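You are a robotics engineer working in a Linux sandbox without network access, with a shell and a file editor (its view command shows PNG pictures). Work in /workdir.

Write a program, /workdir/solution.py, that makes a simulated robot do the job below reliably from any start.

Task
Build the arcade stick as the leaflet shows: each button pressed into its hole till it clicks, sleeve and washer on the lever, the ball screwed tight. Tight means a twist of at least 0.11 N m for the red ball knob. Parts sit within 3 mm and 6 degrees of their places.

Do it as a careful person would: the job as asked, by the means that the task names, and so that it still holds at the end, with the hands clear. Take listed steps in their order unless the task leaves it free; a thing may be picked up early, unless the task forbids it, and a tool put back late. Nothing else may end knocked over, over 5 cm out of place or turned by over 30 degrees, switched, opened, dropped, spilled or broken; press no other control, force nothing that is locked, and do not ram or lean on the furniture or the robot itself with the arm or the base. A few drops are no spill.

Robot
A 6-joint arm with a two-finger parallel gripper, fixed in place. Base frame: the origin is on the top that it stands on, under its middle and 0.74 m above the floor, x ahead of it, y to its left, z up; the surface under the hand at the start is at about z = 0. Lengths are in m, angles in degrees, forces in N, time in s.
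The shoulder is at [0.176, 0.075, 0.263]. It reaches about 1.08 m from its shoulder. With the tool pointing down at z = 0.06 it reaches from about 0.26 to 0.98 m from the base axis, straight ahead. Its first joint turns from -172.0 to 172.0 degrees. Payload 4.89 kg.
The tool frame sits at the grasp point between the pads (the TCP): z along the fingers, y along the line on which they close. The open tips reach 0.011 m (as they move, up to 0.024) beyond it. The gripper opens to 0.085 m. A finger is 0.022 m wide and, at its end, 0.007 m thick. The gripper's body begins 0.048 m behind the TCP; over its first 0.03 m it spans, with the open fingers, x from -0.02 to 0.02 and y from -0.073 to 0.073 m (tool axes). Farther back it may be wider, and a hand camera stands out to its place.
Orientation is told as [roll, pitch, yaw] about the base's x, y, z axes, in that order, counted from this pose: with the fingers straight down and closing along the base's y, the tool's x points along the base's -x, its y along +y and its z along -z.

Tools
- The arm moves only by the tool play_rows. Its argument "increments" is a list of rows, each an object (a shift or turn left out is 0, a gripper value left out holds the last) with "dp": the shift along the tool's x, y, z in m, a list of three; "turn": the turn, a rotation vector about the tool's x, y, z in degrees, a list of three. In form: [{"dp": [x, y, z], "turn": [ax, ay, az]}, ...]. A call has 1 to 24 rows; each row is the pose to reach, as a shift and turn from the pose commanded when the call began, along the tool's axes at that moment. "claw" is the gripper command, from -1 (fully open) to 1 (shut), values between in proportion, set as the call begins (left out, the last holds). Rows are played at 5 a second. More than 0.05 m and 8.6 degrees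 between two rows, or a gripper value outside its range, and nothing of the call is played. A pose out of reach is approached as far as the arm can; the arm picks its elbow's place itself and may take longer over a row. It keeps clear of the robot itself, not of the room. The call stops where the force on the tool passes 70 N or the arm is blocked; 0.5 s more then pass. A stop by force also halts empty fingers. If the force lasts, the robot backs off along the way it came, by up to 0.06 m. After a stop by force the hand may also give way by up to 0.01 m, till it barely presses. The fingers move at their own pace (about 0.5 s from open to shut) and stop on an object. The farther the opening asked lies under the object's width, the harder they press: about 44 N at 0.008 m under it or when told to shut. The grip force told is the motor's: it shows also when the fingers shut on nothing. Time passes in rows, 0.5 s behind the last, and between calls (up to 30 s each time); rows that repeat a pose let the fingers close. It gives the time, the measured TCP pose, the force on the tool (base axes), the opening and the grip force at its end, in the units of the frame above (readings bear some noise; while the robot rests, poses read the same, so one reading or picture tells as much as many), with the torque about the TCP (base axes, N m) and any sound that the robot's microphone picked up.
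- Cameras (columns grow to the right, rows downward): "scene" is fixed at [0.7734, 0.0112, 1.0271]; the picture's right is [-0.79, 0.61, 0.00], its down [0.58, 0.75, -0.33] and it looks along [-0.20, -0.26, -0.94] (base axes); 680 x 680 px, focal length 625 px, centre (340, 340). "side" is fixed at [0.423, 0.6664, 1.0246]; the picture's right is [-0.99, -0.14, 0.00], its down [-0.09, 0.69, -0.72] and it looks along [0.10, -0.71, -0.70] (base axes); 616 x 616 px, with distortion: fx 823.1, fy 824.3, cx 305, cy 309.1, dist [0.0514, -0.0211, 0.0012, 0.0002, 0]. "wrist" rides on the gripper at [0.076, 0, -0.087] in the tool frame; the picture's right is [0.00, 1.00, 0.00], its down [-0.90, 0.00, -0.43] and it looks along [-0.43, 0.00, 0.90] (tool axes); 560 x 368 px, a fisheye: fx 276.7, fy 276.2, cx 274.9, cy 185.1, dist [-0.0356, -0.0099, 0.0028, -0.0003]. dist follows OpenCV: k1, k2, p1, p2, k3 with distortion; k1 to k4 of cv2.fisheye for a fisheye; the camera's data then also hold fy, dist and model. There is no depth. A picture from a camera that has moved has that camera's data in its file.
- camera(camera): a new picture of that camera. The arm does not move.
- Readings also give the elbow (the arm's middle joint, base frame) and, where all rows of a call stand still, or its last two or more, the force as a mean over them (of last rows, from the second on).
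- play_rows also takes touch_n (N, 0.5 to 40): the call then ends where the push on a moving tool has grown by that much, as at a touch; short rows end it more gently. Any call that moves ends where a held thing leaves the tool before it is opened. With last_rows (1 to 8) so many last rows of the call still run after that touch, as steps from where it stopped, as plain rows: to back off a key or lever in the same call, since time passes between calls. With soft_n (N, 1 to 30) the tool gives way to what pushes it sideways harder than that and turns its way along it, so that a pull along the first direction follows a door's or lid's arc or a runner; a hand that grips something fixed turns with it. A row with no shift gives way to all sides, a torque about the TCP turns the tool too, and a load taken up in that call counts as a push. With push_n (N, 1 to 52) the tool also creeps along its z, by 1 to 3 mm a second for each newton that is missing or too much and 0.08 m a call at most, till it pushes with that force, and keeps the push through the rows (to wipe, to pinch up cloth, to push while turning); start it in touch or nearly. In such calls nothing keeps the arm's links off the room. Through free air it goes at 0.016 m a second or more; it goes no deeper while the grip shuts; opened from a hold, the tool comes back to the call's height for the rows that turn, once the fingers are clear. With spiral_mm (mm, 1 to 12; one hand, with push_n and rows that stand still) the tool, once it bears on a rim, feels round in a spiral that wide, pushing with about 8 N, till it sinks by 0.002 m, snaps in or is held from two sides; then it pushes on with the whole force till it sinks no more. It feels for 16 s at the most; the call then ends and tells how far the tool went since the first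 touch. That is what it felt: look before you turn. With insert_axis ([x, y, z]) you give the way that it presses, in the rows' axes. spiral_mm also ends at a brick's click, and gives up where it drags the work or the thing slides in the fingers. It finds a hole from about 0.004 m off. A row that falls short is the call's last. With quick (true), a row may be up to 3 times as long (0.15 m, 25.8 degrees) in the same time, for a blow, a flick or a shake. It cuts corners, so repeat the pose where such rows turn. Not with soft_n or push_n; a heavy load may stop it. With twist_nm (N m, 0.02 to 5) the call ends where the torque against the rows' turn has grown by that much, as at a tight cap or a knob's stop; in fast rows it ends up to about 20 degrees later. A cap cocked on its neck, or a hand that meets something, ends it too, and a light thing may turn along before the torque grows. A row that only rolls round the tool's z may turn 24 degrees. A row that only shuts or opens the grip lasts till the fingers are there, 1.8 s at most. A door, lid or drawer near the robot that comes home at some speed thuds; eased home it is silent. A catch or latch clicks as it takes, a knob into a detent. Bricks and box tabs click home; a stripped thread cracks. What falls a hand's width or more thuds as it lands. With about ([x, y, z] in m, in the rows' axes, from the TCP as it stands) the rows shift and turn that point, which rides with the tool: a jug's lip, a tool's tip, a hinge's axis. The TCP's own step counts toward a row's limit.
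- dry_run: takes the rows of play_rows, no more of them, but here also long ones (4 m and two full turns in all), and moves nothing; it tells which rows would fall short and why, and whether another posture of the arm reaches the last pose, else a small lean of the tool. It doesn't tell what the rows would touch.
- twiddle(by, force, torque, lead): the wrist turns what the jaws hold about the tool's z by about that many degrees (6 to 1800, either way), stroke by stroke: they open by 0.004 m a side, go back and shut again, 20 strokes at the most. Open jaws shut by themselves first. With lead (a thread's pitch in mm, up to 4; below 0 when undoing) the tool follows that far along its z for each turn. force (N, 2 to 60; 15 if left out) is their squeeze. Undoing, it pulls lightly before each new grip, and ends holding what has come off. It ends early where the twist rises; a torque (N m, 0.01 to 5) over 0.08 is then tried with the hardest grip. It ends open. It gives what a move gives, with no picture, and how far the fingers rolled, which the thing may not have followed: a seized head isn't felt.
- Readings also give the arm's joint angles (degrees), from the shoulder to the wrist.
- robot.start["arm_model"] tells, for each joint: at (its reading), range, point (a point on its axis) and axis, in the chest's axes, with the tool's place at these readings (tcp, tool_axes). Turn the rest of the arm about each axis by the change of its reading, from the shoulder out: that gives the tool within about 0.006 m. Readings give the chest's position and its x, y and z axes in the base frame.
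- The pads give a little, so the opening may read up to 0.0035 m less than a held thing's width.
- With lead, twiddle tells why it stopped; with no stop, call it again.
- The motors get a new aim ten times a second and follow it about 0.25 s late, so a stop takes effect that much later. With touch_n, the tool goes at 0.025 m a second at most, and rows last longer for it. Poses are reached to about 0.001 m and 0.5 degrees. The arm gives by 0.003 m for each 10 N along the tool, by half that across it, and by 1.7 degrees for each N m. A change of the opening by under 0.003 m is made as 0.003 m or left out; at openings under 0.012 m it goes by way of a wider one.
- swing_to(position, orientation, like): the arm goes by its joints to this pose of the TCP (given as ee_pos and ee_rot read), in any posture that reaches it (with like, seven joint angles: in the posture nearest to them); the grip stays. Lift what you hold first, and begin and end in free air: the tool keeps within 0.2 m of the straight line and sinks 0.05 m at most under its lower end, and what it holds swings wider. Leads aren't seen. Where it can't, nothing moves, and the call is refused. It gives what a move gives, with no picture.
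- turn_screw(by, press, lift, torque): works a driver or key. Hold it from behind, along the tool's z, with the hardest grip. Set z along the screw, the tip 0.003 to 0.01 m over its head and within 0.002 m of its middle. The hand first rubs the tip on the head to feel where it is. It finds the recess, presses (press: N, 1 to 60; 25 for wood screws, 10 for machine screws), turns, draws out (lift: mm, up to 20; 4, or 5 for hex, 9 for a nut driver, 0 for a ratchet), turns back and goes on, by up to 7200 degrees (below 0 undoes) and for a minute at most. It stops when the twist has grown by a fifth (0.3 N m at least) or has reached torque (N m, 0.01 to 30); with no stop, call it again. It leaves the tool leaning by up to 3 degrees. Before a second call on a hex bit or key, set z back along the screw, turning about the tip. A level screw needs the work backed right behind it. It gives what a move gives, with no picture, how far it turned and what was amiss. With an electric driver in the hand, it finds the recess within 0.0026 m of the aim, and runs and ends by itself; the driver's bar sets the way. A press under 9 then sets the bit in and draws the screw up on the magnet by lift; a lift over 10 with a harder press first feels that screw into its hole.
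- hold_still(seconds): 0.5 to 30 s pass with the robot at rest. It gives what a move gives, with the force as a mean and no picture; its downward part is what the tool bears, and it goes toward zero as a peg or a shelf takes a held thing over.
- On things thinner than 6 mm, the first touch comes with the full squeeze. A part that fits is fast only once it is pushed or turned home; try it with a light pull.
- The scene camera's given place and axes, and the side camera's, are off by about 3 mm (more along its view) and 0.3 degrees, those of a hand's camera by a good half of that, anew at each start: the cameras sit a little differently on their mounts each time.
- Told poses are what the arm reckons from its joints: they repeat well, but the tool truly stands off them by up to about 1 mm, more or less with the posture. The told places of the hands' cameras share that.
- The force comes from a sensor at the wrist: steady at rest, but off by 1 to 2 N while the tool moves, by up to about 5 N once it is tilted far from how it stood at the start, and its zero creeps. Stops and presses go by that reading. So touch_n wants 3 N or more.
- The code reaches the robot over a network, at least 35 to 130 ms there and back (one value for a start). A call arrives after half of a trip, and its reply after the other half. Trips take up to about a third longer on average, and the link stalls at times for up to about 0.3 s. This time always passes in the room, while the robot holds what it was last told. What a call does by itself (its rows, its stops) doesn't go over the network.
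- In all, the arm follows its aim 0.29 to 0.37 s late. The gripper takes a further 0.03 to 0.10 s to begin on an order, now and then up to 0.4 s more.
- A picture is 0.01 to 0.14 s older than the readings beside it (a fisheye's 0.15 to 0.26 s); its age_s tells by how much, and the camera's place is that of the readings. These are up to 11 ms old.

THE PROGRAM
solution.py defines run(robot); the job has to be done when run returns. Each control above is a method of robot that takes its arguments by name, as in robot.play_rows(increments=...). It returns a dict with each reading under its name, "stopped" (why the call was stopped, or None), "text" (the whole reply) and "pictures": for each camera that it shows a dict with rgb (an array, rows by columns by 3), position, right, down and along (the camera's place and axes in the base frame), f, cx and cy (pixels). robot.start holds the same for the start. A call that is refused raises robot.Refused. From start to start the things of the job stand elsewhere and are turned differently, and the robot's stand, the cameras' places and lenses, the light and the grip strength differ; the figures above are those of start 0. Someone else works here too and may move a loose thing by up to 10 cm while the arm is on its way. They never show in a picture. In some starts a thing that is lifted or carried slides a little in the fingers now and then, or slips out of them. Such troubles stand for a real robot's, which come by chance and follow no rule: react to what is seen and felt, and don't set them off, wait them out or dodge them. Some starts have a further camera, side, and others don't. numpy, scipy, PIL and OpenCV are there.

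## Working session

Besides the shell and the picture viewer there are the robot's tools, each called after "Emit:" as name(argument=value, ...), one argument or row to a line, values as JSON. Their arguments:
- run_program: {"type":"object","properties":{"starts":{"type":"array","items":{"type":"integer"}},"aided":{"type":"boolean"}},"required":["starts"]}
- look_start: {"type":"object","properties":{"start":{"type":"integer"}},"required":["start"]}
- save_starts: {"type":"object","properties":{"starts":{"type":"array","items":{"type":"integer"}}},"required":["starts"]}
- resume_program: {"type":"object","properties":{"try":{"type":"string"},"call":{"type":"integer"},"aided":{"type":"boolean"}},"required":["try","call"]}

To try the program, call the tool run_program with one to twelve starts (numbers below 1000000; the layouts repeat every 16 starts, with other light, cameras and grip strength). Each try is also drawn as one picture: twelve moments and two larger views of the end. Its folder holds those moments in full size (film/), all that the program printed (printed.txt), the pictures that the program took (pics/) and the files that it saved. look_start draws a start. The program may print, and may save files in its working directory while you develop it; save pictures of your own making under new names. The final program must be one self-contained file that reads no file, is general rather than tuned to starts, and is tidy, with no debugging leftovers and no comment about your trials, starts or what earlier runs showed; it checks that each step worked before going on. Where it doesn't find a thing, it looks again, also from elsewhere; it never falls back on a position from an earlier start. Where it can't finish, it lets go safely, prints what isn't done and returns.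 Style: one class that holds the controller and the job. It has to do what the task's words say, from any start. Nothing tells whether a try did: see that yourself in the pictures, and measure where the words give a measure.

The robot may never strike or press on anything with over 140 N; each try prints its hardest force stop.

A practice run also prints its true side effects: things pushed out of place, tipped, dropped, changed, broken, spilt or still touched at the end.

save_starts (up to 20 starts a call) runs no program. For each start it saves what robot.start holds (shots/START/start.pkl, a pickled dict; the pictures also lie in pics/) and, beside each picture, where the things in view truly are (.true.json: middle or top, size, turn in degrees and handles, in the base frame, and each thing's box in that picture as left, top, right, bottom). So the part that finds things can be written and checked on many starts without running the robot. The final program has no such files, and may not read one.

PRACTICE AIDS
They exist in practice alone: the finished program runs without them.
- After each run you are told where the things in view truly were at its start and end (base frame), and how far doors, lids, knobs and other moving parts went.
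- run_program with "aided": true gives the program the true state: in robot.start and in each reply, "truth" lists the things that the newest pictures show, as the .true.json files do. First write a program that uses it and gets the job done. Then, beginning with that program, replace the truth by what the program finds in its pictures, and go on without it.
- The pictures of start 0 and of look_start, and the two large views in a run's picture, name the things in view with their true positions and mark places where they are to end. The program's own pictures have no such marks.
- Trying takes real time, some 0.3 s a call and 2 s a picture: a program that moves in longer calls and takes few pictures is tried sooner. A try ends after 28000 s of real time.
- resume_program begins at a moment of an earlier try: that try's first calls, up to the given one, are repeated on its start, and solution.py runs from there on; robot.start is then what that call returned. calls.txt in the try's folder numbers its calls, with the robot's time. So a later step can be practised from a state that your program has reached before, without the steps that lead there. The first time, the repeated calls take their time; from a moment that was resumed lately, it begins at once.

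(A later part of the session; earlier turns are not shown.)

View /workdir/tmp/a.png

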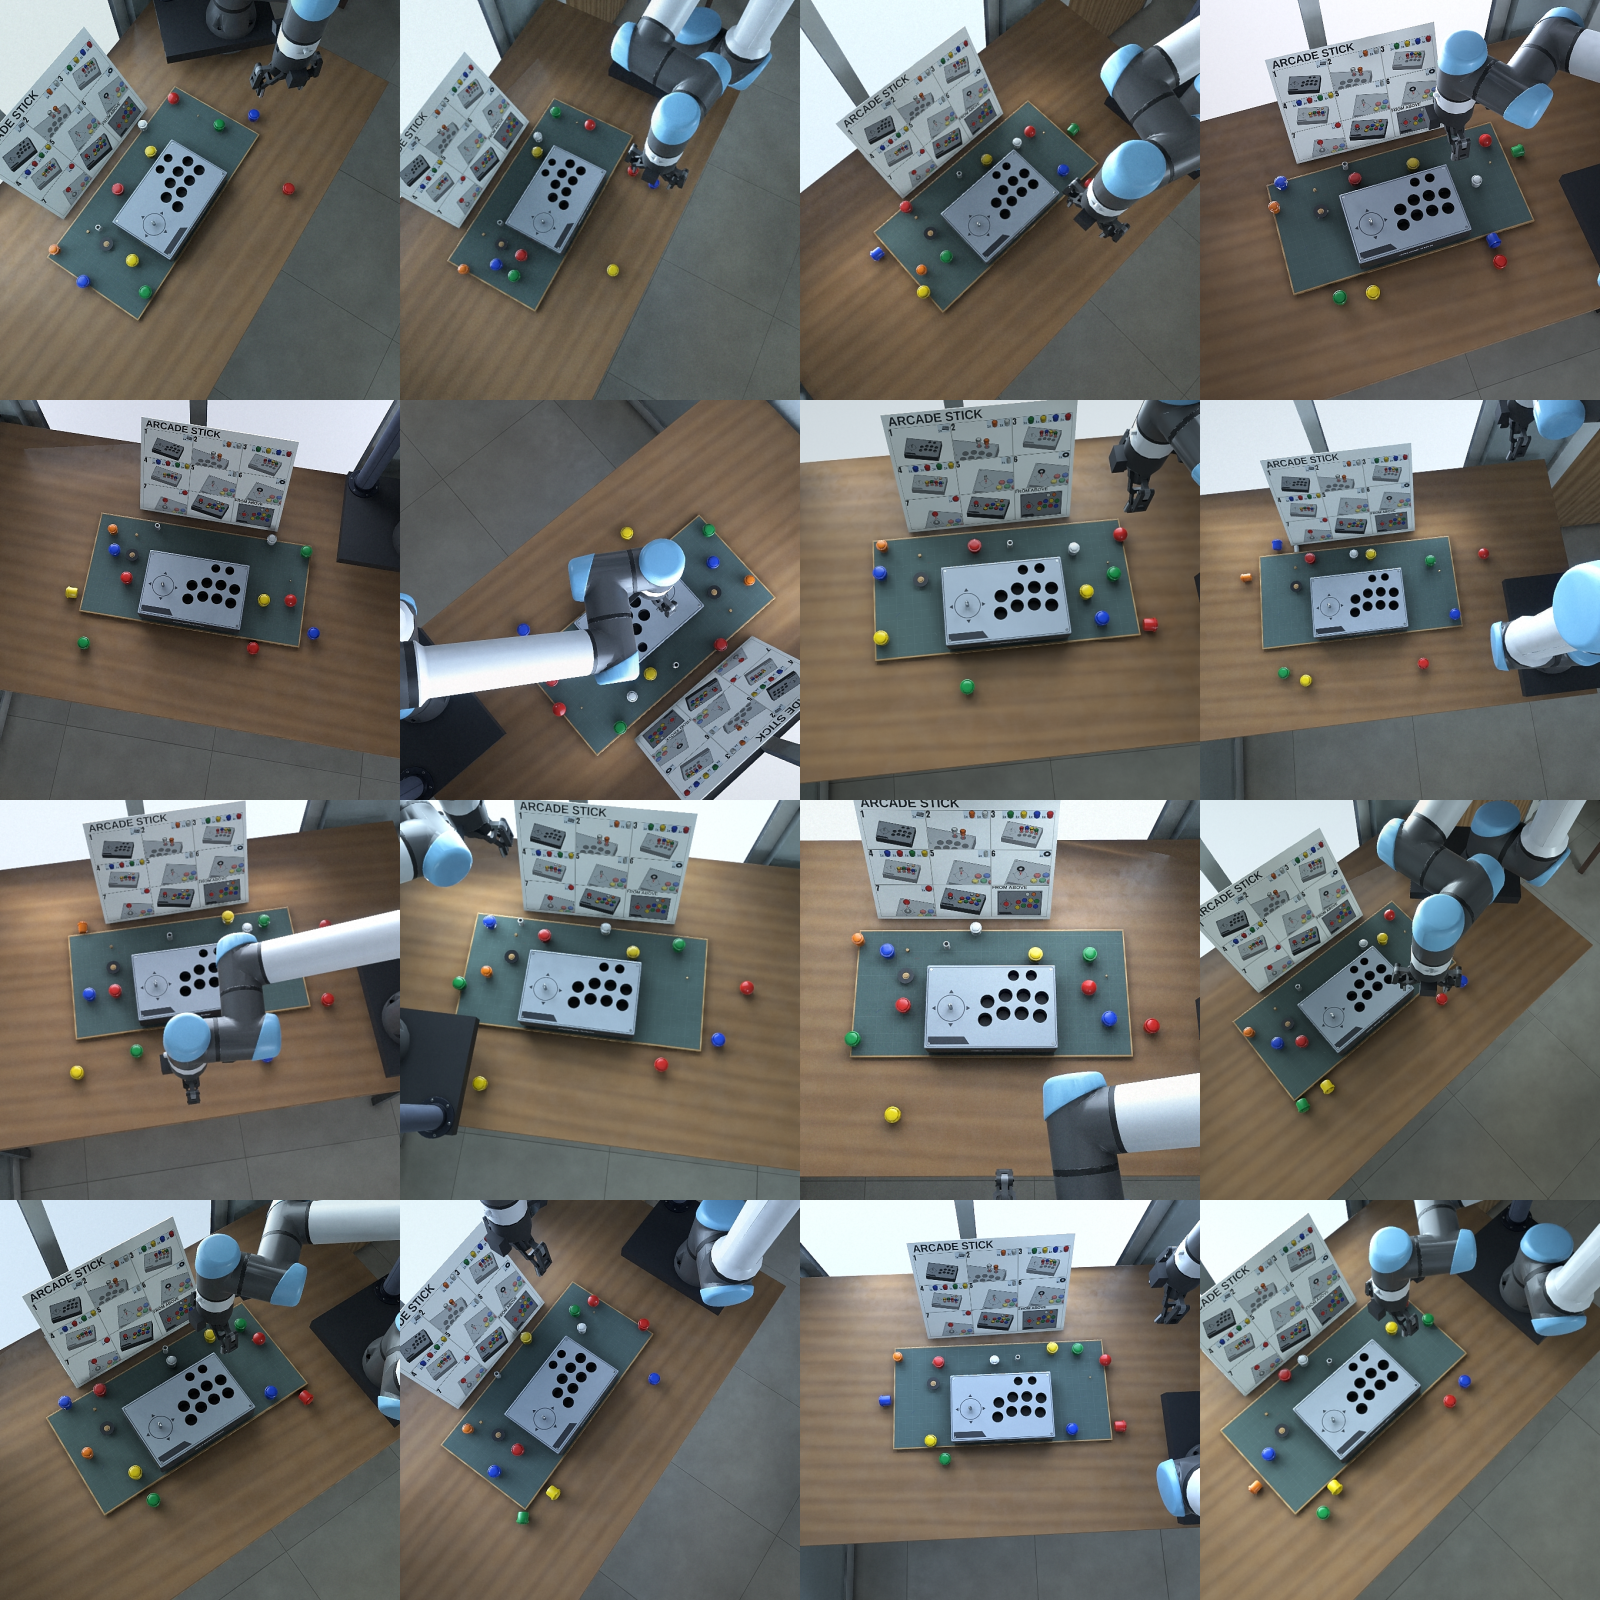

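```bash
cd /workdir; mkdir -p dev; cat > dev/base.py <<'E'
import numpy as np, cv2, time, pickle
from scipy.spatial.transform import Rotation as Rot
DOWN=np.diag([-1.,1.,-1.])
def rot(axis,deg): return Rot.from_rotvec(np.radians(deg)*np.array(axis,float)/np.linalg.norm(axis)).as_matrix()
def Rz(d): return rot([0,0,1],d)
class B:
    def __init__(s,robot):
        s.r=robot; s.take(robot.start); s.n=0
    def take(s,a,tag=None):
        s.last=a
        if 'ee_pos' in a:
            s.p=np.array(a['ee_pos']); s.R=Rot.from_euler('xyz',a['ee_rot'],degrees=True).as_matrix()@DOWN
        if tag:
            t=[l for l in a['text'].split('\n') if not l.startswith(('elbow','chest','joint'))]
            print(tag,'|',' ; '.join(t))
        return a
    def rows(s,p,R,step=0.045,ang=8):
        dp=s.R.T@(np.array(p)-s.p); rv=np.degrees(Rot.from_matrix(s.R.T@R).as_rotvec())
        n=max(1,int(np.ceil(max(np.linalg.norm(dp)/step,np.linalg.norm(rv)/ang))))
        return [dict(dp=(dp*i/n).tolist(),turn=(rv*i/n).tolist()) for i in range(1,n+1)]
    def go(s,p,R=None,step=0.045,tag=None,**k):
        R=s.R if R is None else R
        while True:
            rows=s.rows(p,R,step)
            a=s.take(s.r.play_rows(increments=rows[:24],**k),tag)
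            if len(rows)<=24 or a['stopped']: return a
    def grip(s,w,tag=None):
        return s.take(s.r.play_rows(increments=[{}],claw=float(1-2*w/0.085)),tag)
    def pic(s,name,cam='wrist'):
        a=s.r.camera(camera=cam); s.take(a)
        d=dict(a['pictures'][cam]); d['p']=s.p; d['R']=s.R; d['truth']=a.get('truth'); d['gap']=a.get('finger_gap')
        pickle.dump(d,open(f'{name}.pkl','wb')); return a
    def view(s,pt,yaw,dist,tilt=0):
        R=Rz(yaw)@DOWN@rot([0,1,0],tilt)
        al=R@np.array([-.43,0,.903]); p=np.array(pt)-al*dist-R@np.array([.076,0,-.087])
        return p,R
    def truth(s,name,a=None):
        a=a or s.r.camera(camera='scene')
        t=a['truth']; t=t['things'] if isinstance(t,dict) else t
        return [x for x in t if name in x['name']]
E
cat > dev/e1.py <<'E'
def run(robot):
    s=B(robot)
    print([m for m in dir(robot) if not m.startswith('_')])
    print(robot.start['truth'][:2])
    c=np.array([0.562,-0.286,0.06]); C=Rz(135)
    t=time.time()
    a=s.go(s.p+[0,0,-0.02],tag='mv'); print(a.keys(),a['pictures'].keys(),time.time()-t)
    d=robot.dry_run(increments=[dict(dp=[-0.1,0,0]),dict(dp=[-0.7,0,0])]); print(d)
    for i,(yaw,dist,tilt) in enumerate([(-45,.25,0),(45,.25,0),(-135,.25,0),(-135,.22,25),(-45,.22,25)]):
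        p,R=s.view(c,yaw,dist,tilt)
        s.go(p,R,tag='view'); print(p, time.time()-t); a=s.pic(f'case{i}'); print(a['text'],time.time()-t)
    p,R=s.view(c+C@[-.09,0,.02],-135,.17,-25); s.go(p+[0,0,.03],R);s.go(p,R,tag='v'); s.pic('lever')
    p,R=s.view(c+C@[-.2,.085,-.04],135,.17,-20); s.go(s.p+[0,0,.08]); s.go(p+[0,0,.1],Rz(-45)@DOWN)
    p,R=s.view(c+C@[-.2,.095,-.04],-135,.19,-15); s.go(p+[0,0,.05],R); s.go(p,R,tag='v'); s.pic('washer')
    s.go(s.p+[0,0,.1])
    p,R=s.view([0.598, 0.048, 0.016],0,.15,-35); s.go(p+[0,0,.15],R); s.go(p,R,tag='v'); s.pic('button')
    s.pic('sc','scene'); s.pic('sd','side')
E
cat dev/base.py dev/e1.py > solution.py
```

```text
(no output)
```

Emit:
run_program(
  starts=[0],
  aided=true,
)

```text
start 0: the program ran to its end; ended at 35 s after 26 calls; force stops 0; side effects: none; picture: runs/004_start0/film.png
truly, at the start (base frame, m): lever sleeve middle [0.596, -0.5, 0.021], turned 177.0 degrees; dust washer middle [0.644, -0.488, 0.018], turned 135.0 degrees; red arcade button middle [0.598, 0.048, 0.016], turned 161.0 degrees; blue arcade button middle [0.733, -0.56, 0.025], turned 149.0 degrees; yellow arcade button middle [0.706, -0.423, 0.025], turned -86.0 degrees; green arcade button middle [0.364, -0.102, 0.025], turned -45.0 degrees; yellow arcade button middle [0.405, -0.317, 0.025], turned 125.0 degrees; green arcade button middle [0.795, -0.403, 0.025], turned 23.0 degrees; red arcade button middle [0.499, -0.429, 0.025], turned -12.0 degrees; blue arcade button middle [0.349, 0.009, 0.016], turned -133.0 degrees; small white arcade button middle [0.315, -0.326, 0.025], turned -142.0 degrees; small orange arcade button middle [0.632, -0.626, 0.025], turned -110.0 degrees; red ball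 knob middle [0.244, -0.218, 0.025], turned 24.0 degrees; arcade stick case middle [0.562, -0.286, 0.053], turned 135.0 degrees; arcade work board middle [0.527, -0.322, 0.011], turned 135.0 degrees; arcade stick leaflet middle [0.329, -0.519, 0.133], turned 135.0 degrees
truly, at the end (base frame, m): lever sleeve middle [0.596, -0.5, 0.021], turned 177.0 degrees; dust washer middle [0.644, -0.488, 0.018], turned 135.0 degrees; red arcade button middle [0.598, 0.048, 0.016], turned 161.0 degrees; blue arcade button middle [0.733, -0.56, 0.025], turned 149.0 degrees; yellow arcade button middle [0.706, -0.423, 0.025], turned -86.0 degrees; green arcade button middle [0.364, -0.102, 0.025], turned -45.0 degrees; yellow arcade button middle [0.405, -0.317, 0.025], turned 125.0 degrees; green arcade button middle [0.795, -0.403, 0.025], turned 23.0 degrees; red arcade button middle [0.499, -0.429, 0.025], turned -12.0 degrees; blue arcade button middle [0.349, 0.009, 0.016], turned -133.0 degrees; small white arcade button middle [0.315, -0.326, 0.025], turned -142.0 degrees; small orange arcade button middle [0.632, -0.626, 0.025], turned -110.0 degrees; red ball knob middle [0.244, -0.218, 0.025], turned 24.0 degrees; arcade stick case middle [0.562, -0.286, 0.053], turned 135.0 degrees; arcade work board middle [0.527, -0.322, 0.011], turned 135.0 degrees
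}, {'name': 'red ball knob', 'centre': [0.244, -0.218, 0.025], 'size': [0.035, 0.035, 0.033], 'yaw': 24.0, 'tilt': 0, 'foot_top_z': [0.009, 0.042]}, {'name': 'arcade stick case', 'centre': [0.562, -0.286, 0.053], 'size': [0.29, 0.19, 0.088], 'yaw': 135.0, 'tilt': 0, 'foot_top_z': [0.009, 0.097]}, {'name': 'arcade work board', 'centre': [0.527, -0.322, 0.011], 'size': [0.64, 0.31, 0.021], 'yaw': 135.0, 'tilt': 0, 'foot_top_z': [0.0, 0.021]}, {'name': 'arcade stick leaflet', 'centre': [0.329, -0.519, 0.133], 'size': [0.42, 0.193, 0.265], 'yaw': 135.0, 'tilt': 0, 'foot_top_z': [0.0, 0.265]}], 'pictures': {}}
view | time_s: 2.8 ; ee_pos: [0.5392, -0.2633, 0.1988] ; ee_rot: [-0.2, 0.3, -44.9] ; wrist_force: [0.1, -0.4, 0.2] ; moment: [0.07, 0.01, -0.02] ; finger_gap: 0.0851 ; grasp_force: 0.1
[ 0.53972614 -0.26372614  0.19875   ] 1.2917768955230713
taken 2.047152042388916
view | time_s: 5.9 ; ee_pos: [0.5393, -0.309, 0.1986] ; ee_rot: [-0.3, 0.1, 44.9] ; wrist_force: [0.3, 0.6, -0.1] ; moment: [-0.08, 0.04, 0.01] ; finger_gap: 0.0851 ; grasp_force: 0.2
[ 0.53972614 -0.30827386  0.19875   ] 3.2493269443511963
taken 4.039770603179932
view | time_s: 11.2 ; ee_pos: [0.5849, -0.2631, 0.1996] ; ee_rot: [-0.1, 0.5, -135.3] ; wrist_force: [0.2, -0.5, 0.1] ; moment: [0.07, 0.03, 0.0] ; finger_gap: 0.0851 ; grasp_force: 0.1
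[ 0.58427386 -0.26372614  0.19875   ] 6.1441261768341064
taken 6.894510269165039
view | time_s: 12.8 ; ee_pos: [0.5405, -0.3084, 0.17] ; ee_rot: [0.5, 24.7, -134.5] ; wrist_force: [0.0, 1.5, -0.3] ; moment: [-0.16, 0.0, -0.08] ; finger_gap: 0.0851 ; grasp_force: 0.1
[ 0.54055187 -0.30744813  0.16905903] 7.537985801696777
taken 8.128826379776001
view | time_s: 15.9 ; ee_pos: [0.5837, -0.3074, 0.1679] ; ee_rot: [0.4, 25.3, -45.0] ; wrist_force: [0.1, 0.2, -1.4] ; moment: [0.03, 0.07, 0.01] ; finger_gap: 0.0851 ; grasp_force: 0.0
[ 0.58344813 -0.30744813  0.16905903] 9.391961812973022
taken 9.9872407913208
v | time_s: 20.0 ; ee_pos: [0.6435, -0.3323, 0.1416] ; ee_rot: [-0.1, -24.9, -135.2] ; wrist_force: [-0.5, -0.7, 1.5] ; moment: [0.16, -0.11, 0.02] ; finger_gap: 0.0851 ; grasp_force: 0.1
v | time_s: 28.3 ; ee_pos: [0.6559, -0.4754, 0.1005] ; ee_rot: [-0.3, -15.3, -134.9] ; wrist_force: [-0.3, -0.2, 1.4] ; moment: [0.07, -0.1, 0.03] ; finger_gap: 0.0851 ; grasp_force: 0.1
v | time_s: 35.1 ; ee_pos: [0.5794, 0.0483, 0.0619] ; ee_rot: [0.3, -34.6, 0.0] ; wrist_force: [-0.4, 1.8, 2.0] ; moment: [-0.25, 0.09, -0.15] ; finger_gap: 0.0851 ; grasp_force: 0.2
```

```bash
cd /workdir/runs/004_start0; ls . pics film; head -c 2500 printed.txt; echo; head -5 calls.txt; cd /workdir; cat > dev/mont.py <<'E'
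import sys,pickle,cv2,numpy as np
# usage: mont.py cols scale files...
cols=int(sys.argv[1]); sc=float(sys.argv[2]); ims=[]
args=sys.argv[3:]; crop=None
if ':' in args[0] and ',' in args[0]: crop=[list(map(int,x.split(':'))) for x in args.pop(0).split(',')]
for f in args:
    im=pickle.load(open(f,'rb'))['rgb'][:,:,::-1] if f.endswith('pkl') else cv2.imread(f)
    if crop: im=im[crop[1][0]:crop[1][1],crop[0][0]:crop[0][1]]
    im=cv2.resize(im,None,fx=sc,fy=sc,interpolation=cv2.INTER_CUBIC if sc>1 else cv2.INTER_AREA)
    cv2.putText(im,f.split('/')[-1][:-4],(2,12),0,.45,(0,255,255),1); ims.append(im)
h=max(i.shape[0] for i in ims); w=max(i.shape[1] for i in ims)
out=np.zeros((h*-(-len(ims)//cols),w*cols,3),np.uint8)
for k,i in enumerate(ims): out[k//cols*h:k//cols*h+i.shape[0],k%cols*w:k%cols*w+i.shape[1]]=i
cv2.imwrite('/workdir/tmp/a.png',out)
E
python3 dev/mont.py 2 1.3 runs/004_start0/{case0,case2,case3,lever,washer,button}.pkl
```

```text
.:
button.pkl
calls.txt
case0.pkl
case1.pkl
case2.pkl
case3.pkl
case4.pkl
film
film.png
lever.pkl
pics
printed.txt
sc.pkl
sd.pkl
solution.py
washer.pkl

film:
00_0s.png
01_6s.png
02_6s.png
03_11s.png
04_19s.png
05_19s.png
06_27s.png
07_27s.png
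08_34s.png
09_35s.png
10_35s.png
11_35s.png

pics:
000_scene.json
000_scene.png
000_side.json
000_side.png
000_wrist.json
000_wrist.png
004_wrist.json
004_wrist.png
007_wrist.json
007_wrist.png
010_wrist.json
010_wrist.png
012_wrist.json
012_wrist.png
014_wrist.json
014_wrist.png
018_wrist.json
018_wrist.png
024_wrist.json
024_wrist.png
029_wrist.json
029_wrist.png
030_scene.json
030_scene.png
031_side.json
031_side.png
['Refused', 'start']
[{'name': 'lever sleeve', 'centre': [0.596, -0.5, 0.021], 'size': [0.014, 0.014, 0.023], 'yaw': 177.0, 'tilt': 0, 'foot_top_z': [0.009, 0.032]}, {'name': 'dust washer', 'centre': [0.644, -0.488, 0.018], 'size': [0.038, 0.038, 0.002], 'yaw': 135.0, 'tilt': 0, 'foot_top_z': [0.017, 0.02]}]
mv | time_s: 0.9 ; ee_pos: [0.4213, -0.3087, 0.2531] ; ee_rot: [0.0, 0.0, 0.0] ; wrist_force: [-0.6, 0.1, 0.7] ; moment: [-0.02, -0.09, 0.01] ; finger_gap: 0.0851 ; grasp_force: 0.0
dict_keys(['stopped', 'text', 'time_s', 'ee_pos', 'ee_rot', 'wrist_force', 'moment', 'finger_gap', 'grasp_force', 'joint angles', 'elbow', "joints allow a turn about the tool's z of", 'chest position', 'chest axes', 'truth', 'pictures']) dict_keys([]) 0.40778660774230957
{'stopped': None, 'text': 'would fall short: row 2 (row 2: joint 3 at its end (1 is at the shoulder); short by 0.221 m and 0.0 degrees; no clear posture reaches the last pose from here)', 'would fall short': 'row 2 (row 2: joint 3 at its end (1 is at the shoulder); short by 0.221 m and 0.0 degrees; no clear posture reaches the last pose from here)', 'truth': [{'name': 'lever sleeve', 'centre': [0.596, -0.5, 0.021], 'size': [0.014, 0.014, 0.023], 'yaw': 177.0, 'tilt': 0, 'foot_top_z': [0.009, 0.032]}, {'name': 'dust washer', 'centre': [0.644, -0.488, 0.018], 'size': [0.038, 0.038, 0.002], 'yaw': 135.0, 'tilt':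 0, 'foot_top_z': [0.017, 0.02]}, {'name': 'red arcade button', 'centre': [0.598, 0.048, 0.016], 'size': [0.034, 0.034, 0.032], 'yaw': 161.0, 'tilt': 0, 'foot_top_z': [0.0, 0.032]}, {'name': 'blue arcade button', 'centre': [0.733, -0.56, 0.025], 'size': [0.034, 0.034, 0.032], 'yaw': 149.0, 'tilt': 0, 'foot_top_z': [0.009, 0.041]}, {'name': 'yellow arcade button', 'centre': [0.706, -0.423, 0.025], 'size': [0.034, 0.034, 0.032], 'yaw': -86.0, 'tilt': 0, 'foot_top_z': [0.009, 0.041]}, {'name': 'green arcade button', 'centre': [0.364, -0.102, 0.025], 'size': [0.034, 0.034, 0.032], 'yaw': -45.0, 'tilt': 0, 'foot_top_z': [0.009, 0.041]}, {'name': 'yellow arcade button', 'centre': [0.405, -0.317, 0.025], 'size': [0.034, 0.034, 0.032], 'yaw': 125.0, 'tilt': 0, 'foot_top_z': [0.009, 0.041]}, {'name': 'green arcade button', 'centre': [0.795, -0.403, 0.025], 'size': [0.034, 0.034, 0.032], 'yaw': 23.0, 'tilt': 0, 'foot_top_z': [0.009, 0.041]}, {'name': 'red arcade button', 'centre': [0.499, -0.429, 0.025], 'size': [0.034, 0.034, 0.032], 'yaw': -12.0, 'tilt': 0, 'foot_top_z': [0.009, 0.041]}, {'name': 'blue arcade b
1 0.9 s play_rows
2 0.9 s dry_run
3 2.8 s play_rows
4 2.9 s camera
5 5.9 s play_rows
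```

View /workdir/tmp/a.png

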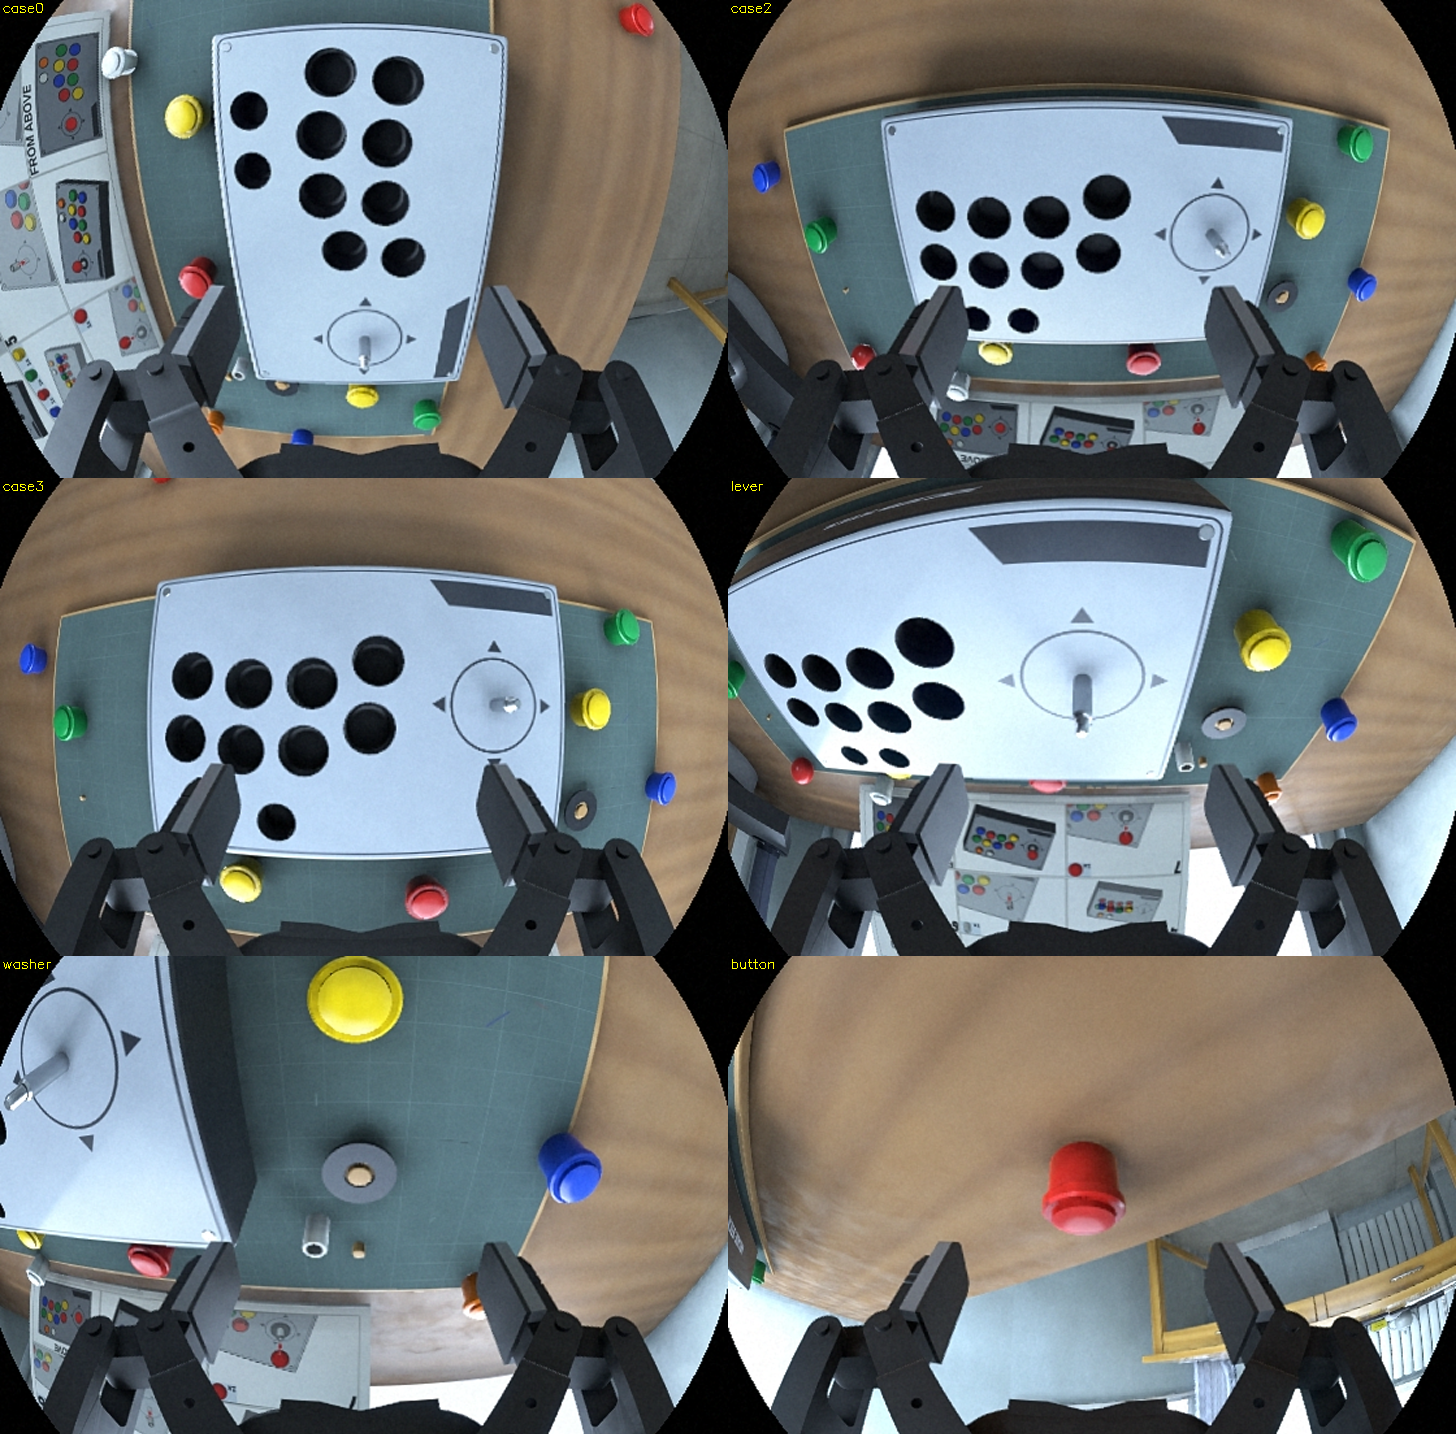

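```bash
cd /workdir; cat > dev/cam.py <<'E'
import numpy as np, cv2, pickle
from scipy.spatial.transform import Rotation as Rot
from scipy.optimize import least_squares
from scipy import ndimage as ndi
class Cam:
    def __init__(s,d,corr=np.zeros(6)):
        s.d=d; s.rgb=d['rgb']; A=np.array([d['right'],d['down'],d['along']]).T
        u,_,vt=np.linalg.svd(A); A=u@vt
        s.o=np.array(d['position'])+A@corr[:3]; s.A=A@Rot.from_rotvec(corr[3:]).as_matrix()
        s.f=np.array([d['f'],d.get('fy',d['f'])]); s.c=np.array([d['cx'],d['cy']]); s.k=d.get('dist'); s.m=d.get('model')
    def proj(s,P):
        q=(np.asarray(P)-s.o)@s.A
        if s.m=='fisheye':
            r=np.hypot(q[...,0],q[...,1])+1e-12; t=np.arctan2(r,q[...,2]); k=s.k
            td=t*(1+k[0]*t**2+k[1]*t**4+k[2]*t**6+k[3]*t**8)
            return q[...,:2]*(td/r)[...,None]*s.f+s.c
        return q[...,:2]/q[...,2:]*s.f+s.c
    def ray(s,uv):
        x=(np.asarray(uv,float)-s.c)/s.f
        if s.m=='fisheye':
            td=np.linalg.norm(x,axis=-1)+1e-12; t=td.copy(); k=s.k
            for _ in range(10): t=td/(1+k[0]*t**2+k[1]*t**4+k[2]*t**6+k[3]*t**8)
            v=np.concatenate([x*(np.sin(t)/td)[...,None],np.cos(t)[...,None]],-1)
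        else:
            v=np.concatenate([x,np.ones(x.shape[:-1]+(1,))],-1); v/=np.linalg.norm(v,axis=-1,keepdims=True)
        return v@s.A.T
    def plane(s,uv,z):
        r=s.ray(uv); return s.o+r*((z-s.o[2])/r[...,2:])
def load(f): return pickle.load(open(f,'rb'))
def samp(im,uv):
    return cv2.remap(im.astype(np.float32),uv[...,0].astype(np.float32),uv[...,1].astype(np.float32),cv2.INTER_LINEAR)
E
cat > dev/ba.py <<'E'
from cam import *
ds=[load(f'../runs/004_start0/{n}.pkl') for n in 'case0 case1 case2 case3 case4 lever'.split()]
C=Rot.from_euler('z',135,degrees=True).as_matrix(); c=np.array([.562,-.286,0])
for d in ds: print(d['R'].T@(d['position']-d['p']), d['R'].T@d['along'],d['R'].T@d['right'])
cam=Cam(ds[0]); g=cv2.cvtColor(cam.rgb,cv2.COLOR_RGB2GRAY)
pts=np.array([[252,170],[248,110],[344,250],[322,195],[321,134],[330,71],[403,257],[386,203],[386,142],[397,80]])/1.3
cam2=Cam(ds[2]); p2=(np.array([[1098,252],[1042,270],[988,269],[938,262]])-[728,0])/1.3
for z in (.05,.055,.06,.065): print(z,((cam.plane(pts[2:6],z)-cam2.plane(p2,z))*1000).mean(0))
z=.058
H=((cam.plane(pts,z)-c)@C)[:,:2]; rad=np.array([.012]*2+[.015]*8); corr=np.zeros(6)
a=np.linspace(0,2*np.pi,40,endpoint=False); U=np.stack([np.cos(a),np.sin(a),0*a],1)
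for it in range(3):
    obs=[]
    for i,d in enumerate(ds):
        cam=Cam(d,corr); g=cv2.cvtColor(cam.rgb,cv2.COLOR_RGB2GRAY)
        for j in range(10):
            P=c+C@[*H[j],z]; rr=np.linspace(-.004,.003,29)+rad[j]
            uv=cam.proj(P+U[:,None]*rr[None,:,None]); v=samp(g,uv)
            hi=np.median(v.max(1)); lo=np.median(v.min(1)); th=(hi+lo)/2
            e=[]
            for k in range(40):
                m=np.argmax(v[k]>th)
                if m>0: f=(th-v[k,m-1])/(v[k,m]-v[k,m-1]); e.append(uv[k,m-1]*(1-f)+uv[k,m]*f)
            if len(e)>(25 if it==0 else 38) and hi-lo>100: obs.append((i,j,np.array(e)))
    def res(x):
        cams=[Cam(d,x[:6]) for d in ds]; HH=x[9:].reshape(10,2); o=[]
        for i,j,e in obs: o.append((np.linalg.norm(((cams[i].plane(e,x[6])-c)@C)[:,:2]-HH[j],axis=1)-x[7+(j>1)])*1e3)
        return np.concatenate(o)
    r=least_squares(res,np.r_[corr,z,rad[0],rad[2],H.ravel()],loss='soft_l1',f_scale=.3,x_scale=1e-3)
    x=r.x; corr=x[:6]; z=x[6]; rad=np.array([x[7]]*2+[x[8]]*8); H=x[9:].reshape(10,2)
    print(len(obs),np.std(r.fun),(corr[:3]*1e3).round(2),np.degrees(corr[3:]).round(2),z,x[7:9])
print((H*1e3).round(2))
np.save('../tmp/corr0.npy',corr)
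# rectified views
X,Y=np.meshgrid(np.arange(-.16,.16,.00025),np.arange(.11,-.11,-.00025))
cam=Cam(ds[3],corr); im=samp(cam.rgb,cam.proj(c+np.stack([X,Y,X*0+z],-1)@C.T))[:,:,::-1].copy()
for x in range(-150,151,10): cv2.line(im,(640+x*4,0),(640+x*4,10 if x%50 else 880),(0,0,255),1)
for y in range(-100,101,10): cv2.line(im,(0,440-y*4),(10 if y%50 else 1280,440-y*4),(0,0,255),1)
cv2.imwrite('../tmp/a.png',im)
E
cd dev; python3 ba.py
```

```text
[ 0.07576221  0.00018163 -0.08690567] [-0.42998612  0.00212653  0.90285906] [ 0.00234383  0.99999802 -0.00117835]
[ 0.07602524 -0.00037722 -0.08726667] [-4.31786283e-01  8.07092340e-04  9.02055904e-01] [ 8.17571965e-04  9.99931214e-01 -4.34175378e-04]
[ 0.07628834  0.00030049 -0.08743825] [-4.29700806e-01 -2.45973051e-04  9.02986388e-01] [0.00195788 0.9999973  0.00117187]
[ 0.07619677  0.0001982  -0.08713331] [-4.29578412e-01 -2.14880091e-04  9.03044003e-01] [-1.71974831e-04  1.00003306e+00  6.22234580e-05]
[ 0.07626908  0.00011511 -0.08738915] [-4.29275712e-01  5.84992872e-05  9.03198405e-01] [1.03021900e-03 1.00001129e+00 4.99943360e-04]
[ 7.62467256e-02  4.46056028e-05 -8.69889352e-02] [-4.29845614e-01  7.28304554e-04  9.02911523e-01] [1.86768702e-03 9.99994785e-01 3.36869315e-05]
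0.05 [3.68486244e+00 5.79298849e-01 6.93889390e-15]
0.055 [0.39173268 0.58509395 0.        ]
0.06 [-2.90139707  0.59088905  0.        ]
0.065 [-6.19452682e+00  5.96684153e-01 -6.93889390e-15]
59 0.2991809629026817 [-0.58  3.02  1.67] [-0.14  0.09 -0.13] 0.06446064368844864 [0.01243716 0.01549528]
57 0.3007532417953223 [-0.47  3.04  1.63] [-0.17  0.06 -0.19] 0.0646910190683524 [0.01248831 0.01552783]
57 0.30070103854316094 [-0.47  3.05  1.63] [-0.16  0.07 -0.19] 0.06469557881226415 [0.012488   0.01552738]
[[ 49.66  70.03]
 [ 89.6   69.99]
 [ -8.36   9.88]
 [ 31.66  23.99]
 [ 71.72  23.98]
 [111.73  18.12]
 [-13.33 -31.18]
 [ 26.69 -17.12]
 [ 66.72 -17.02]
 [106.74 -22.96]][ WARN:0@5.816] global loadsave.cpp:1063 imwrite_ Unsupported depth image for selected encoder is fallbacked to CV_8U.
```

View /workdir/tmp/a.png

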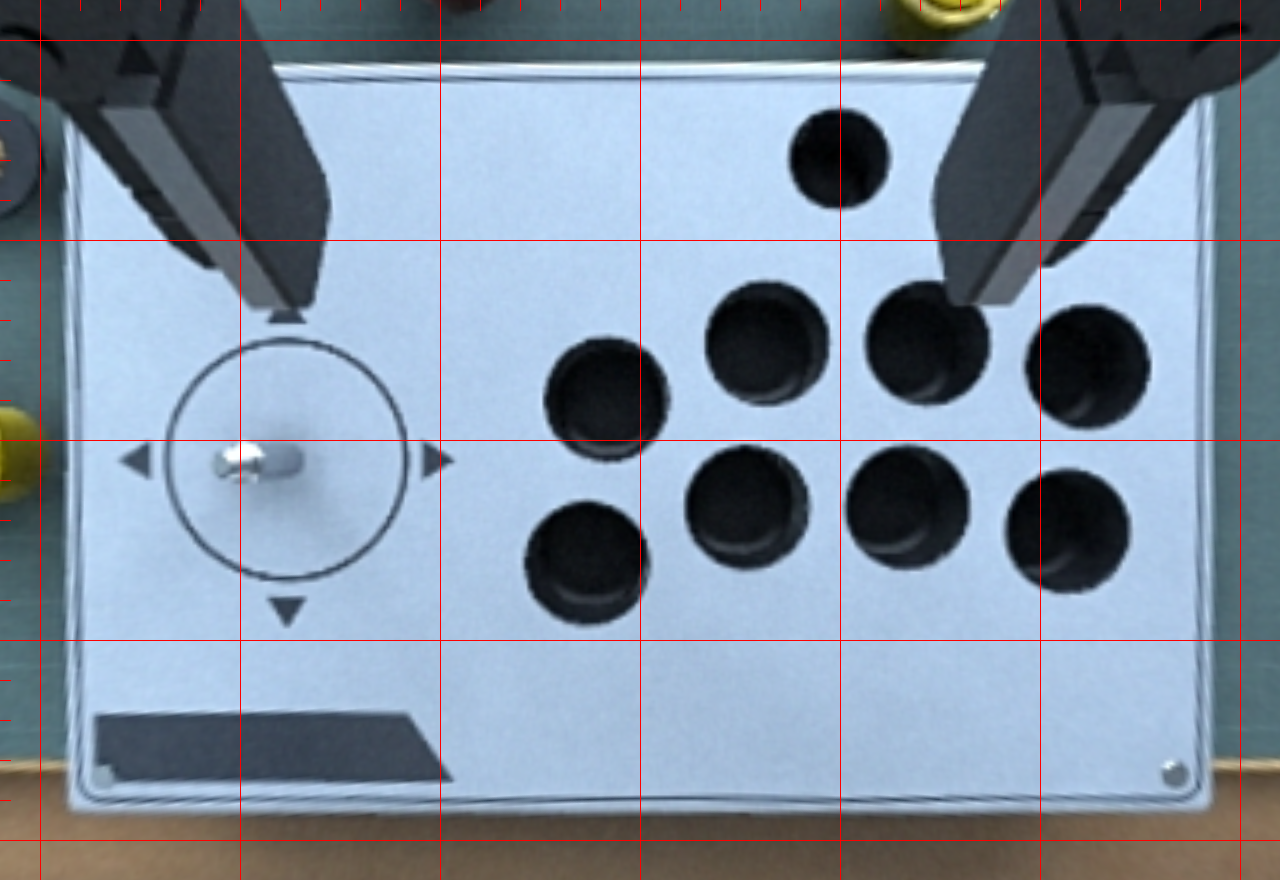

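```bash
cd /workdir; cat > dev/e2.py <<'E'
def run(robot):
    s=B(robot)
    cp=s.p.copy(); cR=s.R.copy()
    def mv(p,R,tag,**k):
        nonlocal cp,cR
        s.p,s.R=cp,cR
        rows=s.rows(p,R)
        a=s.take(robot.play_rows(increments=rows,**k))
        cp,cR=np.array(p,float),R
        e=lambda: (((s.p-cp)*1e3).round(1),np.degrees(Rot.from_matrix(s.R@cR.T).as_rotvec()).round(2),s.last['wrist_force'],s.last['time_s'])
        print(tag,*e(),a['stopped'])
        s.take(robot.hold_still(seconds=0.5)); print('   ',*e())
    mv([.4,-.03,.2],DOWN,'a')
    s.take(robot.hold_still(seconds=2)); print(s.p)
    mv([.4,-.03,.2],Rz(-90)@DOWN,'b')
    mv([.6,-.03,.1],DOWN,'c')
    for i in range(1,5): mv([.6+i*.0003,-.03,.1],DOWN,'small')
    for i in range(3,-1,-1): mv([.6+i*.0003,-.03,.1],DOWN,'small')
    for w in (.085,.05,.034,.014,0):
        s.go([.6,-.03,.04],DOWN,claw=1-2*w/.085)
        s.take(robot.play_rows(increments=[dict(dp=[0,0,.0015*i]) for i in range(1,25)],touch_n=4),'touch')
        s.take(robot.play_rows(increments=[dict(dp=[0,0,0])]*2),'  same')
        if w==0: s.take(robot.play_rows(increments=[dict(dp=[0,0,-.01])]*2),'  up10')
    s.go([.4,-.2,.2],claw=-1)
    for i,(yaw,tilt,d) in enumerate([(-90,25,.16),(-90,-20,.14),(-150,-20,.14),(150,-20,.14),(-30,-20,.14)]):
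        p,R=s.view([0.19, -0.328, 0.017],yaw,d,tilt); s.go(s.p+[0,0,.08]); s.go(p+[0,0,.08],Rz(-90)@DOWN); s.go(p+[0,0,.08],R); s.go(p,R); robot.hold_still(seconds=.5); s.pic(f'ball{i}')
    s.go([.4,-.2,.25],DOWN)
    for i,(yaw,tilt,d) in enumerate([(-90,20,.16),(-60,0,.15),(-120,-20,.14)]):
        p,R=s.view([0.875, -0.428, 0.013],yaw,d,tilt); s.go(s.p+[0,0,.04]);s.go(p+[0,0.05,.08],R); s.go(p,R); robot.hold_still(seconds=.5); s.pic(f'or{i}')
    for i,(yaw,tilt,d) in enumerate([(-90,0,.16),(0,-30,.14)]):
        p,R=s.view([0.633, -0.359, 0.021],yaw,d,tilt); s.go(s.p+[0,0.05,.08]);s.go(p+[0,0.05,.08],R); s.go(p,R); robot.hold_still(seconds=.5); s.pic(f'sl{i}')
E
cat dev/base.py dev/e2.py > solution.py
```

```text
(no output)
```

Emit:
run_program(
  starts=[8],
)

```text
start 8: the program ran to its end; ended at 133 s after 96 calls; force stops 0; side effects: stick case is still touched; picture: runs/005_start8/film.png
truly, at the start (base frame, m): lever sleeve middle [0.633, -0.359, 0.021], turned 92.0 degrees; dust washer middle [0.8, -0.29, 0.018], turned -180.0 degrees; red arcade button middle [0.234, -0.109, 0.016], turned -40.0 degrees; blue arcade button middle [0.87, -0.215, 0.025], turned 0.0 degrees; yellow arcade button middle [0.92, -0.008, 0.016], turned 121.0 degrees; green arcade button middle [0.363, -0.364, 0.025], turned -30.0 degrees; yellow arcade button middle [0.462, -0.391, 0.025], turned 103.0 degrees; green arcade button middle [0.762, -0.042, 0.016], turned -99.0 degrees; red arcade button middle [0.8, -0.215, 0.025], turned 0.0 degrees; blue arcade button middle [0.426, 0.02, 0.016], turned 132.0 degrees; small white arcade button middle [0.414, -0.348, 0.025], turned -4.0 degrees; small orange arcade button middle [0.875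, -0.428, 0.013], turned -38.0 degrees; red ball knob middle [0.19, -0.328, 0.017], turned 118.0 degrees; arcade stick leaflet middle [0.602, -0.535, 0.133], turned -179.0 degrees
truly, at the end (base frame, m): lever sleeve middle [0.633, -0.359, 0.021], turned 92.0 degrees; dust washer middle [0.8, -0.29, 0.018], turned -180.0 degrees; red arcade button middle [0.234, -0.109, 0.016], turned -40.0 degrees; blue arcade button middle [0.87, -0.215, 0.025], turned 0.0 degrees; yellow arcade button middle [0.92, -0.008, 0.016], turned 121.0 degrees; green arcade button middle [0.363, -0.364, 0.025], turned -31.0 degrees; yellow arcade button middle [0.462, -0.391, 0.025], turned 103.0 degrees; green arcade button middle [0.762, -0.042, 0.016], turned -99.0 degrees; red arcade button middle [0.8, -0.215, 0.025], turned 0.0 degrees; blue arcade button middle [0.426, 0.02, 0.016], turned 132.0 degrees; small white arcade button middle [0.414, -0.348, 0.025], turned -4.0 degrees; small orange arcade button middle [0.875, -0.428, 0.013], turned -38.0 degrees; red ball knob middle [0.19, -0.328, 0.017], turned 118.0 degrees; arcade work board middle [0.6, -0.255, 0.011], turned -180.0 degrees; arcade stick case middle [0.596, -0.213, 0.055], turned -177.0 degrees; arcade stick leaflet middle [0.602, -0.535, 0.133], turned -179.0 degrees
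e: [0.35, -0.11, 0.55] ; moment: [-0.02, -0.01, 0.01] ; finger_gap: 0.0853 ; grasp_force: 0.0
touch | time_s: 41.5 ; ee_pos: [0.5997, -0.0299, 0.021] ; ee_rot: [0.0, 0.1, 0.0] ; wrist_force: [0.2, 0.0, 0.8] ; moment: [0.0, 0.02, 0.02] ; finger_gap: 0.0499 ; grasp_force: 0.0 ; stopped in row 15: the force on the tool changed by as much as was asked; the commanded pose now lies on the row's line, as far along as the tool got
  same | time_s: 42.6 ; ee_pos: [0.5997, -0.0299, 0.021] ; ee_rot: [0.0, 0.1, 0.0] ; wrist_force: [-0.1, -0.2, 0.4] ; mean force: [0.02, -0.06, 0.54] ; moment: [0.04, -0.03, 0.01] ; finger_gap: 0.0499 ; grasp_force: 0.1
touch | time_s: 47.3 ; ee_pos: [0.6002, -0.0301, 0.0232] ; ee_rot: [-0.1, -0.1, 0.0] ; wrist_force: [0.3, -0.3, 1.0] ; moment: [0.07, 0.01, 0.01] ; finger_gap: 0.0341 ; grasp_force: 0.1 ; stopped in row 13: the force on the tool changed by as much as was asked; the commanded pose now lies on the row's line, as far along as the tool got
  same | time_s: 48.3 ; ee_pos: [0.6001, -0.0301, 0.0232] ; ee_rot: [-0.1, -0.1, 0.0] ; wrist_force: [0.1, -0.1, 0.6] ; mean force: [0.25, -0.15, 0.66] ; moment: [0.02, -0.01, 0.02] ; finger_gap: 0.0341 ; grasp_force: 0.0
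touch | time_s: 52.9 ; ee_pos: [0.6002, -0.0299, 0.0242] ; ee_rot: [0.0, -0.1, 0.0] ; wrist_force: [0.3, -0.1, 0.6] ; moment: [0.02, 0.02, 0.01] ; finger_gap: 0.0139 ; grasp_force: 0.1 ; stopped in row 13: the force on the tool changed by as much as was asked; the commanded pose now lies on the row's line, as far along as the tool got
  same | time_s: 54.0 ; ee_pos: [0.6001, -0.0299, 0.0242] ; ee_rot: [-0.1, -0.1, 0.0] ; wrist_force: [-0.4, -0.3, 0.5] ; mean force: [-0.1, -0.1, 0.55] ; moment: [0.04, -0.07, 0.02] ; finger_gap: 0.0139 ; grasp_force: 0.0
touch | time_s: 57.9 ; ee_pos: [0.5998, -0.0306, 0.0239] ; ee_rot: [0.2, 0.2, 0.0] ; wrist_force: [-0.5, 0.2, 0.7] ; moment: [-0.03, -0.1, 0.02] ; finger_gap: 0.0 ; grasp_force: 32.6 ; stopped in row 13: the force on the tool changed by as much as was asked; the commanded pose now lies on the row's line, as far along as the tool got
  same | time_s: 59.0 ; ee_pos: [0.5998, -0.0306, 0.0239] ; ee_rot: [0.2, 0.2, 0.0] ; wrist_force: [-0.2, 0.1, 0.5] ; mean force: [-0.1, 0.15, 0.51] ; moment: [-0.01, -0.06, 0.02] ; finger_gap: 0.0 ; grasp_force: 32.7
  up10 | time_s: 60.0 ; ee_pos: [0.5999, -0.0306, 0.0338] ; ee_rot: [0.2, 0.2, 0.0] ; wrist_force: [-0.1, 0.1, -0.4] ; moment: [0.0, 0.0, 0.0] ; finger_gap: 0.0 ; grasp_force: 32.7
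```

```bash
cd /workdir; head -25 runs/005_start8/printed.txt | sed 's/array//g' | cut -c1-200; python3 dev/mont.py 4 2.6 205:345,115:255 runs/005_start8/{ball?,or?,sl?}.pkl
```

```text
a [-0.2  0.6 -0.4] [-0.3  0.1  0.1] [0.0, -0.4, 0.1] 2.5 None
    [ 0.   0.1 -0.5] [0.  0.  0.1] [-0.2, -0.9, 0.5] 3.5
[ 0.4    -0.0299  0.1995]
b [ 0.2  0.1 -0.6] [-0.1  0.1 -0.1] [-0.1, -0.4, 0.1] 9.1 None
    [ 0.2  0.1 -0.5] [-0.1  0.1 -0. ] [0.1, -0.2, -0.2] 10.2
c [ 0.   0.6 -0.9] [-0.1 -0.   0.2] [-0.1, 0.3, -0.1] 13.2 None
    [-0.2  0.5 -0.7] [-0.1 -0.1 -0. ] [-0.2, 0.3, -0.1] 14.3
small [ 0.4 -0.2 -0.9] [-0.1 -0.1 -0. ] [-0.6, 0.3, 0.1] 15.1 None
    [ 0.4 -0.1 -0.9] [-0.1 -0.1 -0. ] [-0.5, -0.3, -0.2] 16.2
small [ 0.1 -0.1 -0.9] [-0.1 -0.1 -0. ] [-0.3, 0.2, -0.1] 17.1 None
    [ 0.1 -0.1 -0.9] [-0.1 -0.1 -0. ] [-0.7, 0.3, -0.2] 18.1
small [-0.2 -0.1 -0.9] [-0.1 -0.1 -0. ] [-0.5, 0.0, 0.1] 18.9 None
    [-0.2 -0.1 -0.9] [-0.1 -0.1 -0. ] [-0.4, 0.0, -0.1] 20.0
small [-0.5 -0.1 -0.9] [-0.1 -0.1 -0. ] [-0.8, 0.1, 0.1] 20.8 None
    [-0.5 -0.2 -0.9] [-0.1 -0.1 -0. ] [-0.5, -0.3, -0.2] 21.9
small [-0.2 -0.1 -0.9] [-0.1 -0.1 -0. ] [-0.4, 0.1, -0.3] 22.7 None
    [-0.2 -0.2 -0.9] [-0.1 -0.1 -0. ] [-0.5, 0.2, -0.2] 23.8
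small [ 0.1 -0.1 -0.9] [-0.1 -0.1 -0. ] [-0.7, -0.2, 0.0] 24.6 None
    [ 0.1 -0.1 -0.9] [-0.1 -0.1 -0. ] [-0.7, 0.1, 0.0] 25.7
small [ 0.4 -0.1 -0.9] [-0.1 -0.1 -0. ] [-0.8, 0.0, -0.1] 26.5 None
    [ 0.4 -0.1 -0.9] [-0.1 -0.1 -0. ] [-0.5, -0.1, -0.1] 27.6
small [ 0.7 -0.1 -0.9] [-0.1 -0.1 -0. ] [-0.2, 0.0, 0.0] 28.4 None
    [ 0.7 -0.1 -0.9] [-0.1 -0.1 -0. ] [-0.6, 0.2, 0.0] 29.5
touch | time_s: 35.5 ; ee_pos: [0.5992, -0.03, 0.011] ; ee_rot: [0.0, 0.1, 0.0] ; wrist_force: [0.1, -0.2, 0.8] ; moment: [0.0, -0.01, 0.0] ; finger_gap: 0.0853 ; grasp_force: 0.6 ; stopped in row 22:
  same | time_s: 36.6 ; ee_pos: [0.5992, -0.03, 0.0111] ; ee_rot: [0.0, 0.2, 0.0] ; wrist_force: [0.2, 0.2, 0.6] ; mean force: [0.35, -0.11, 0.55] ; moment: [-0.02, -0.01, 0.01] ; finger_gap: 0.0853 ;
```

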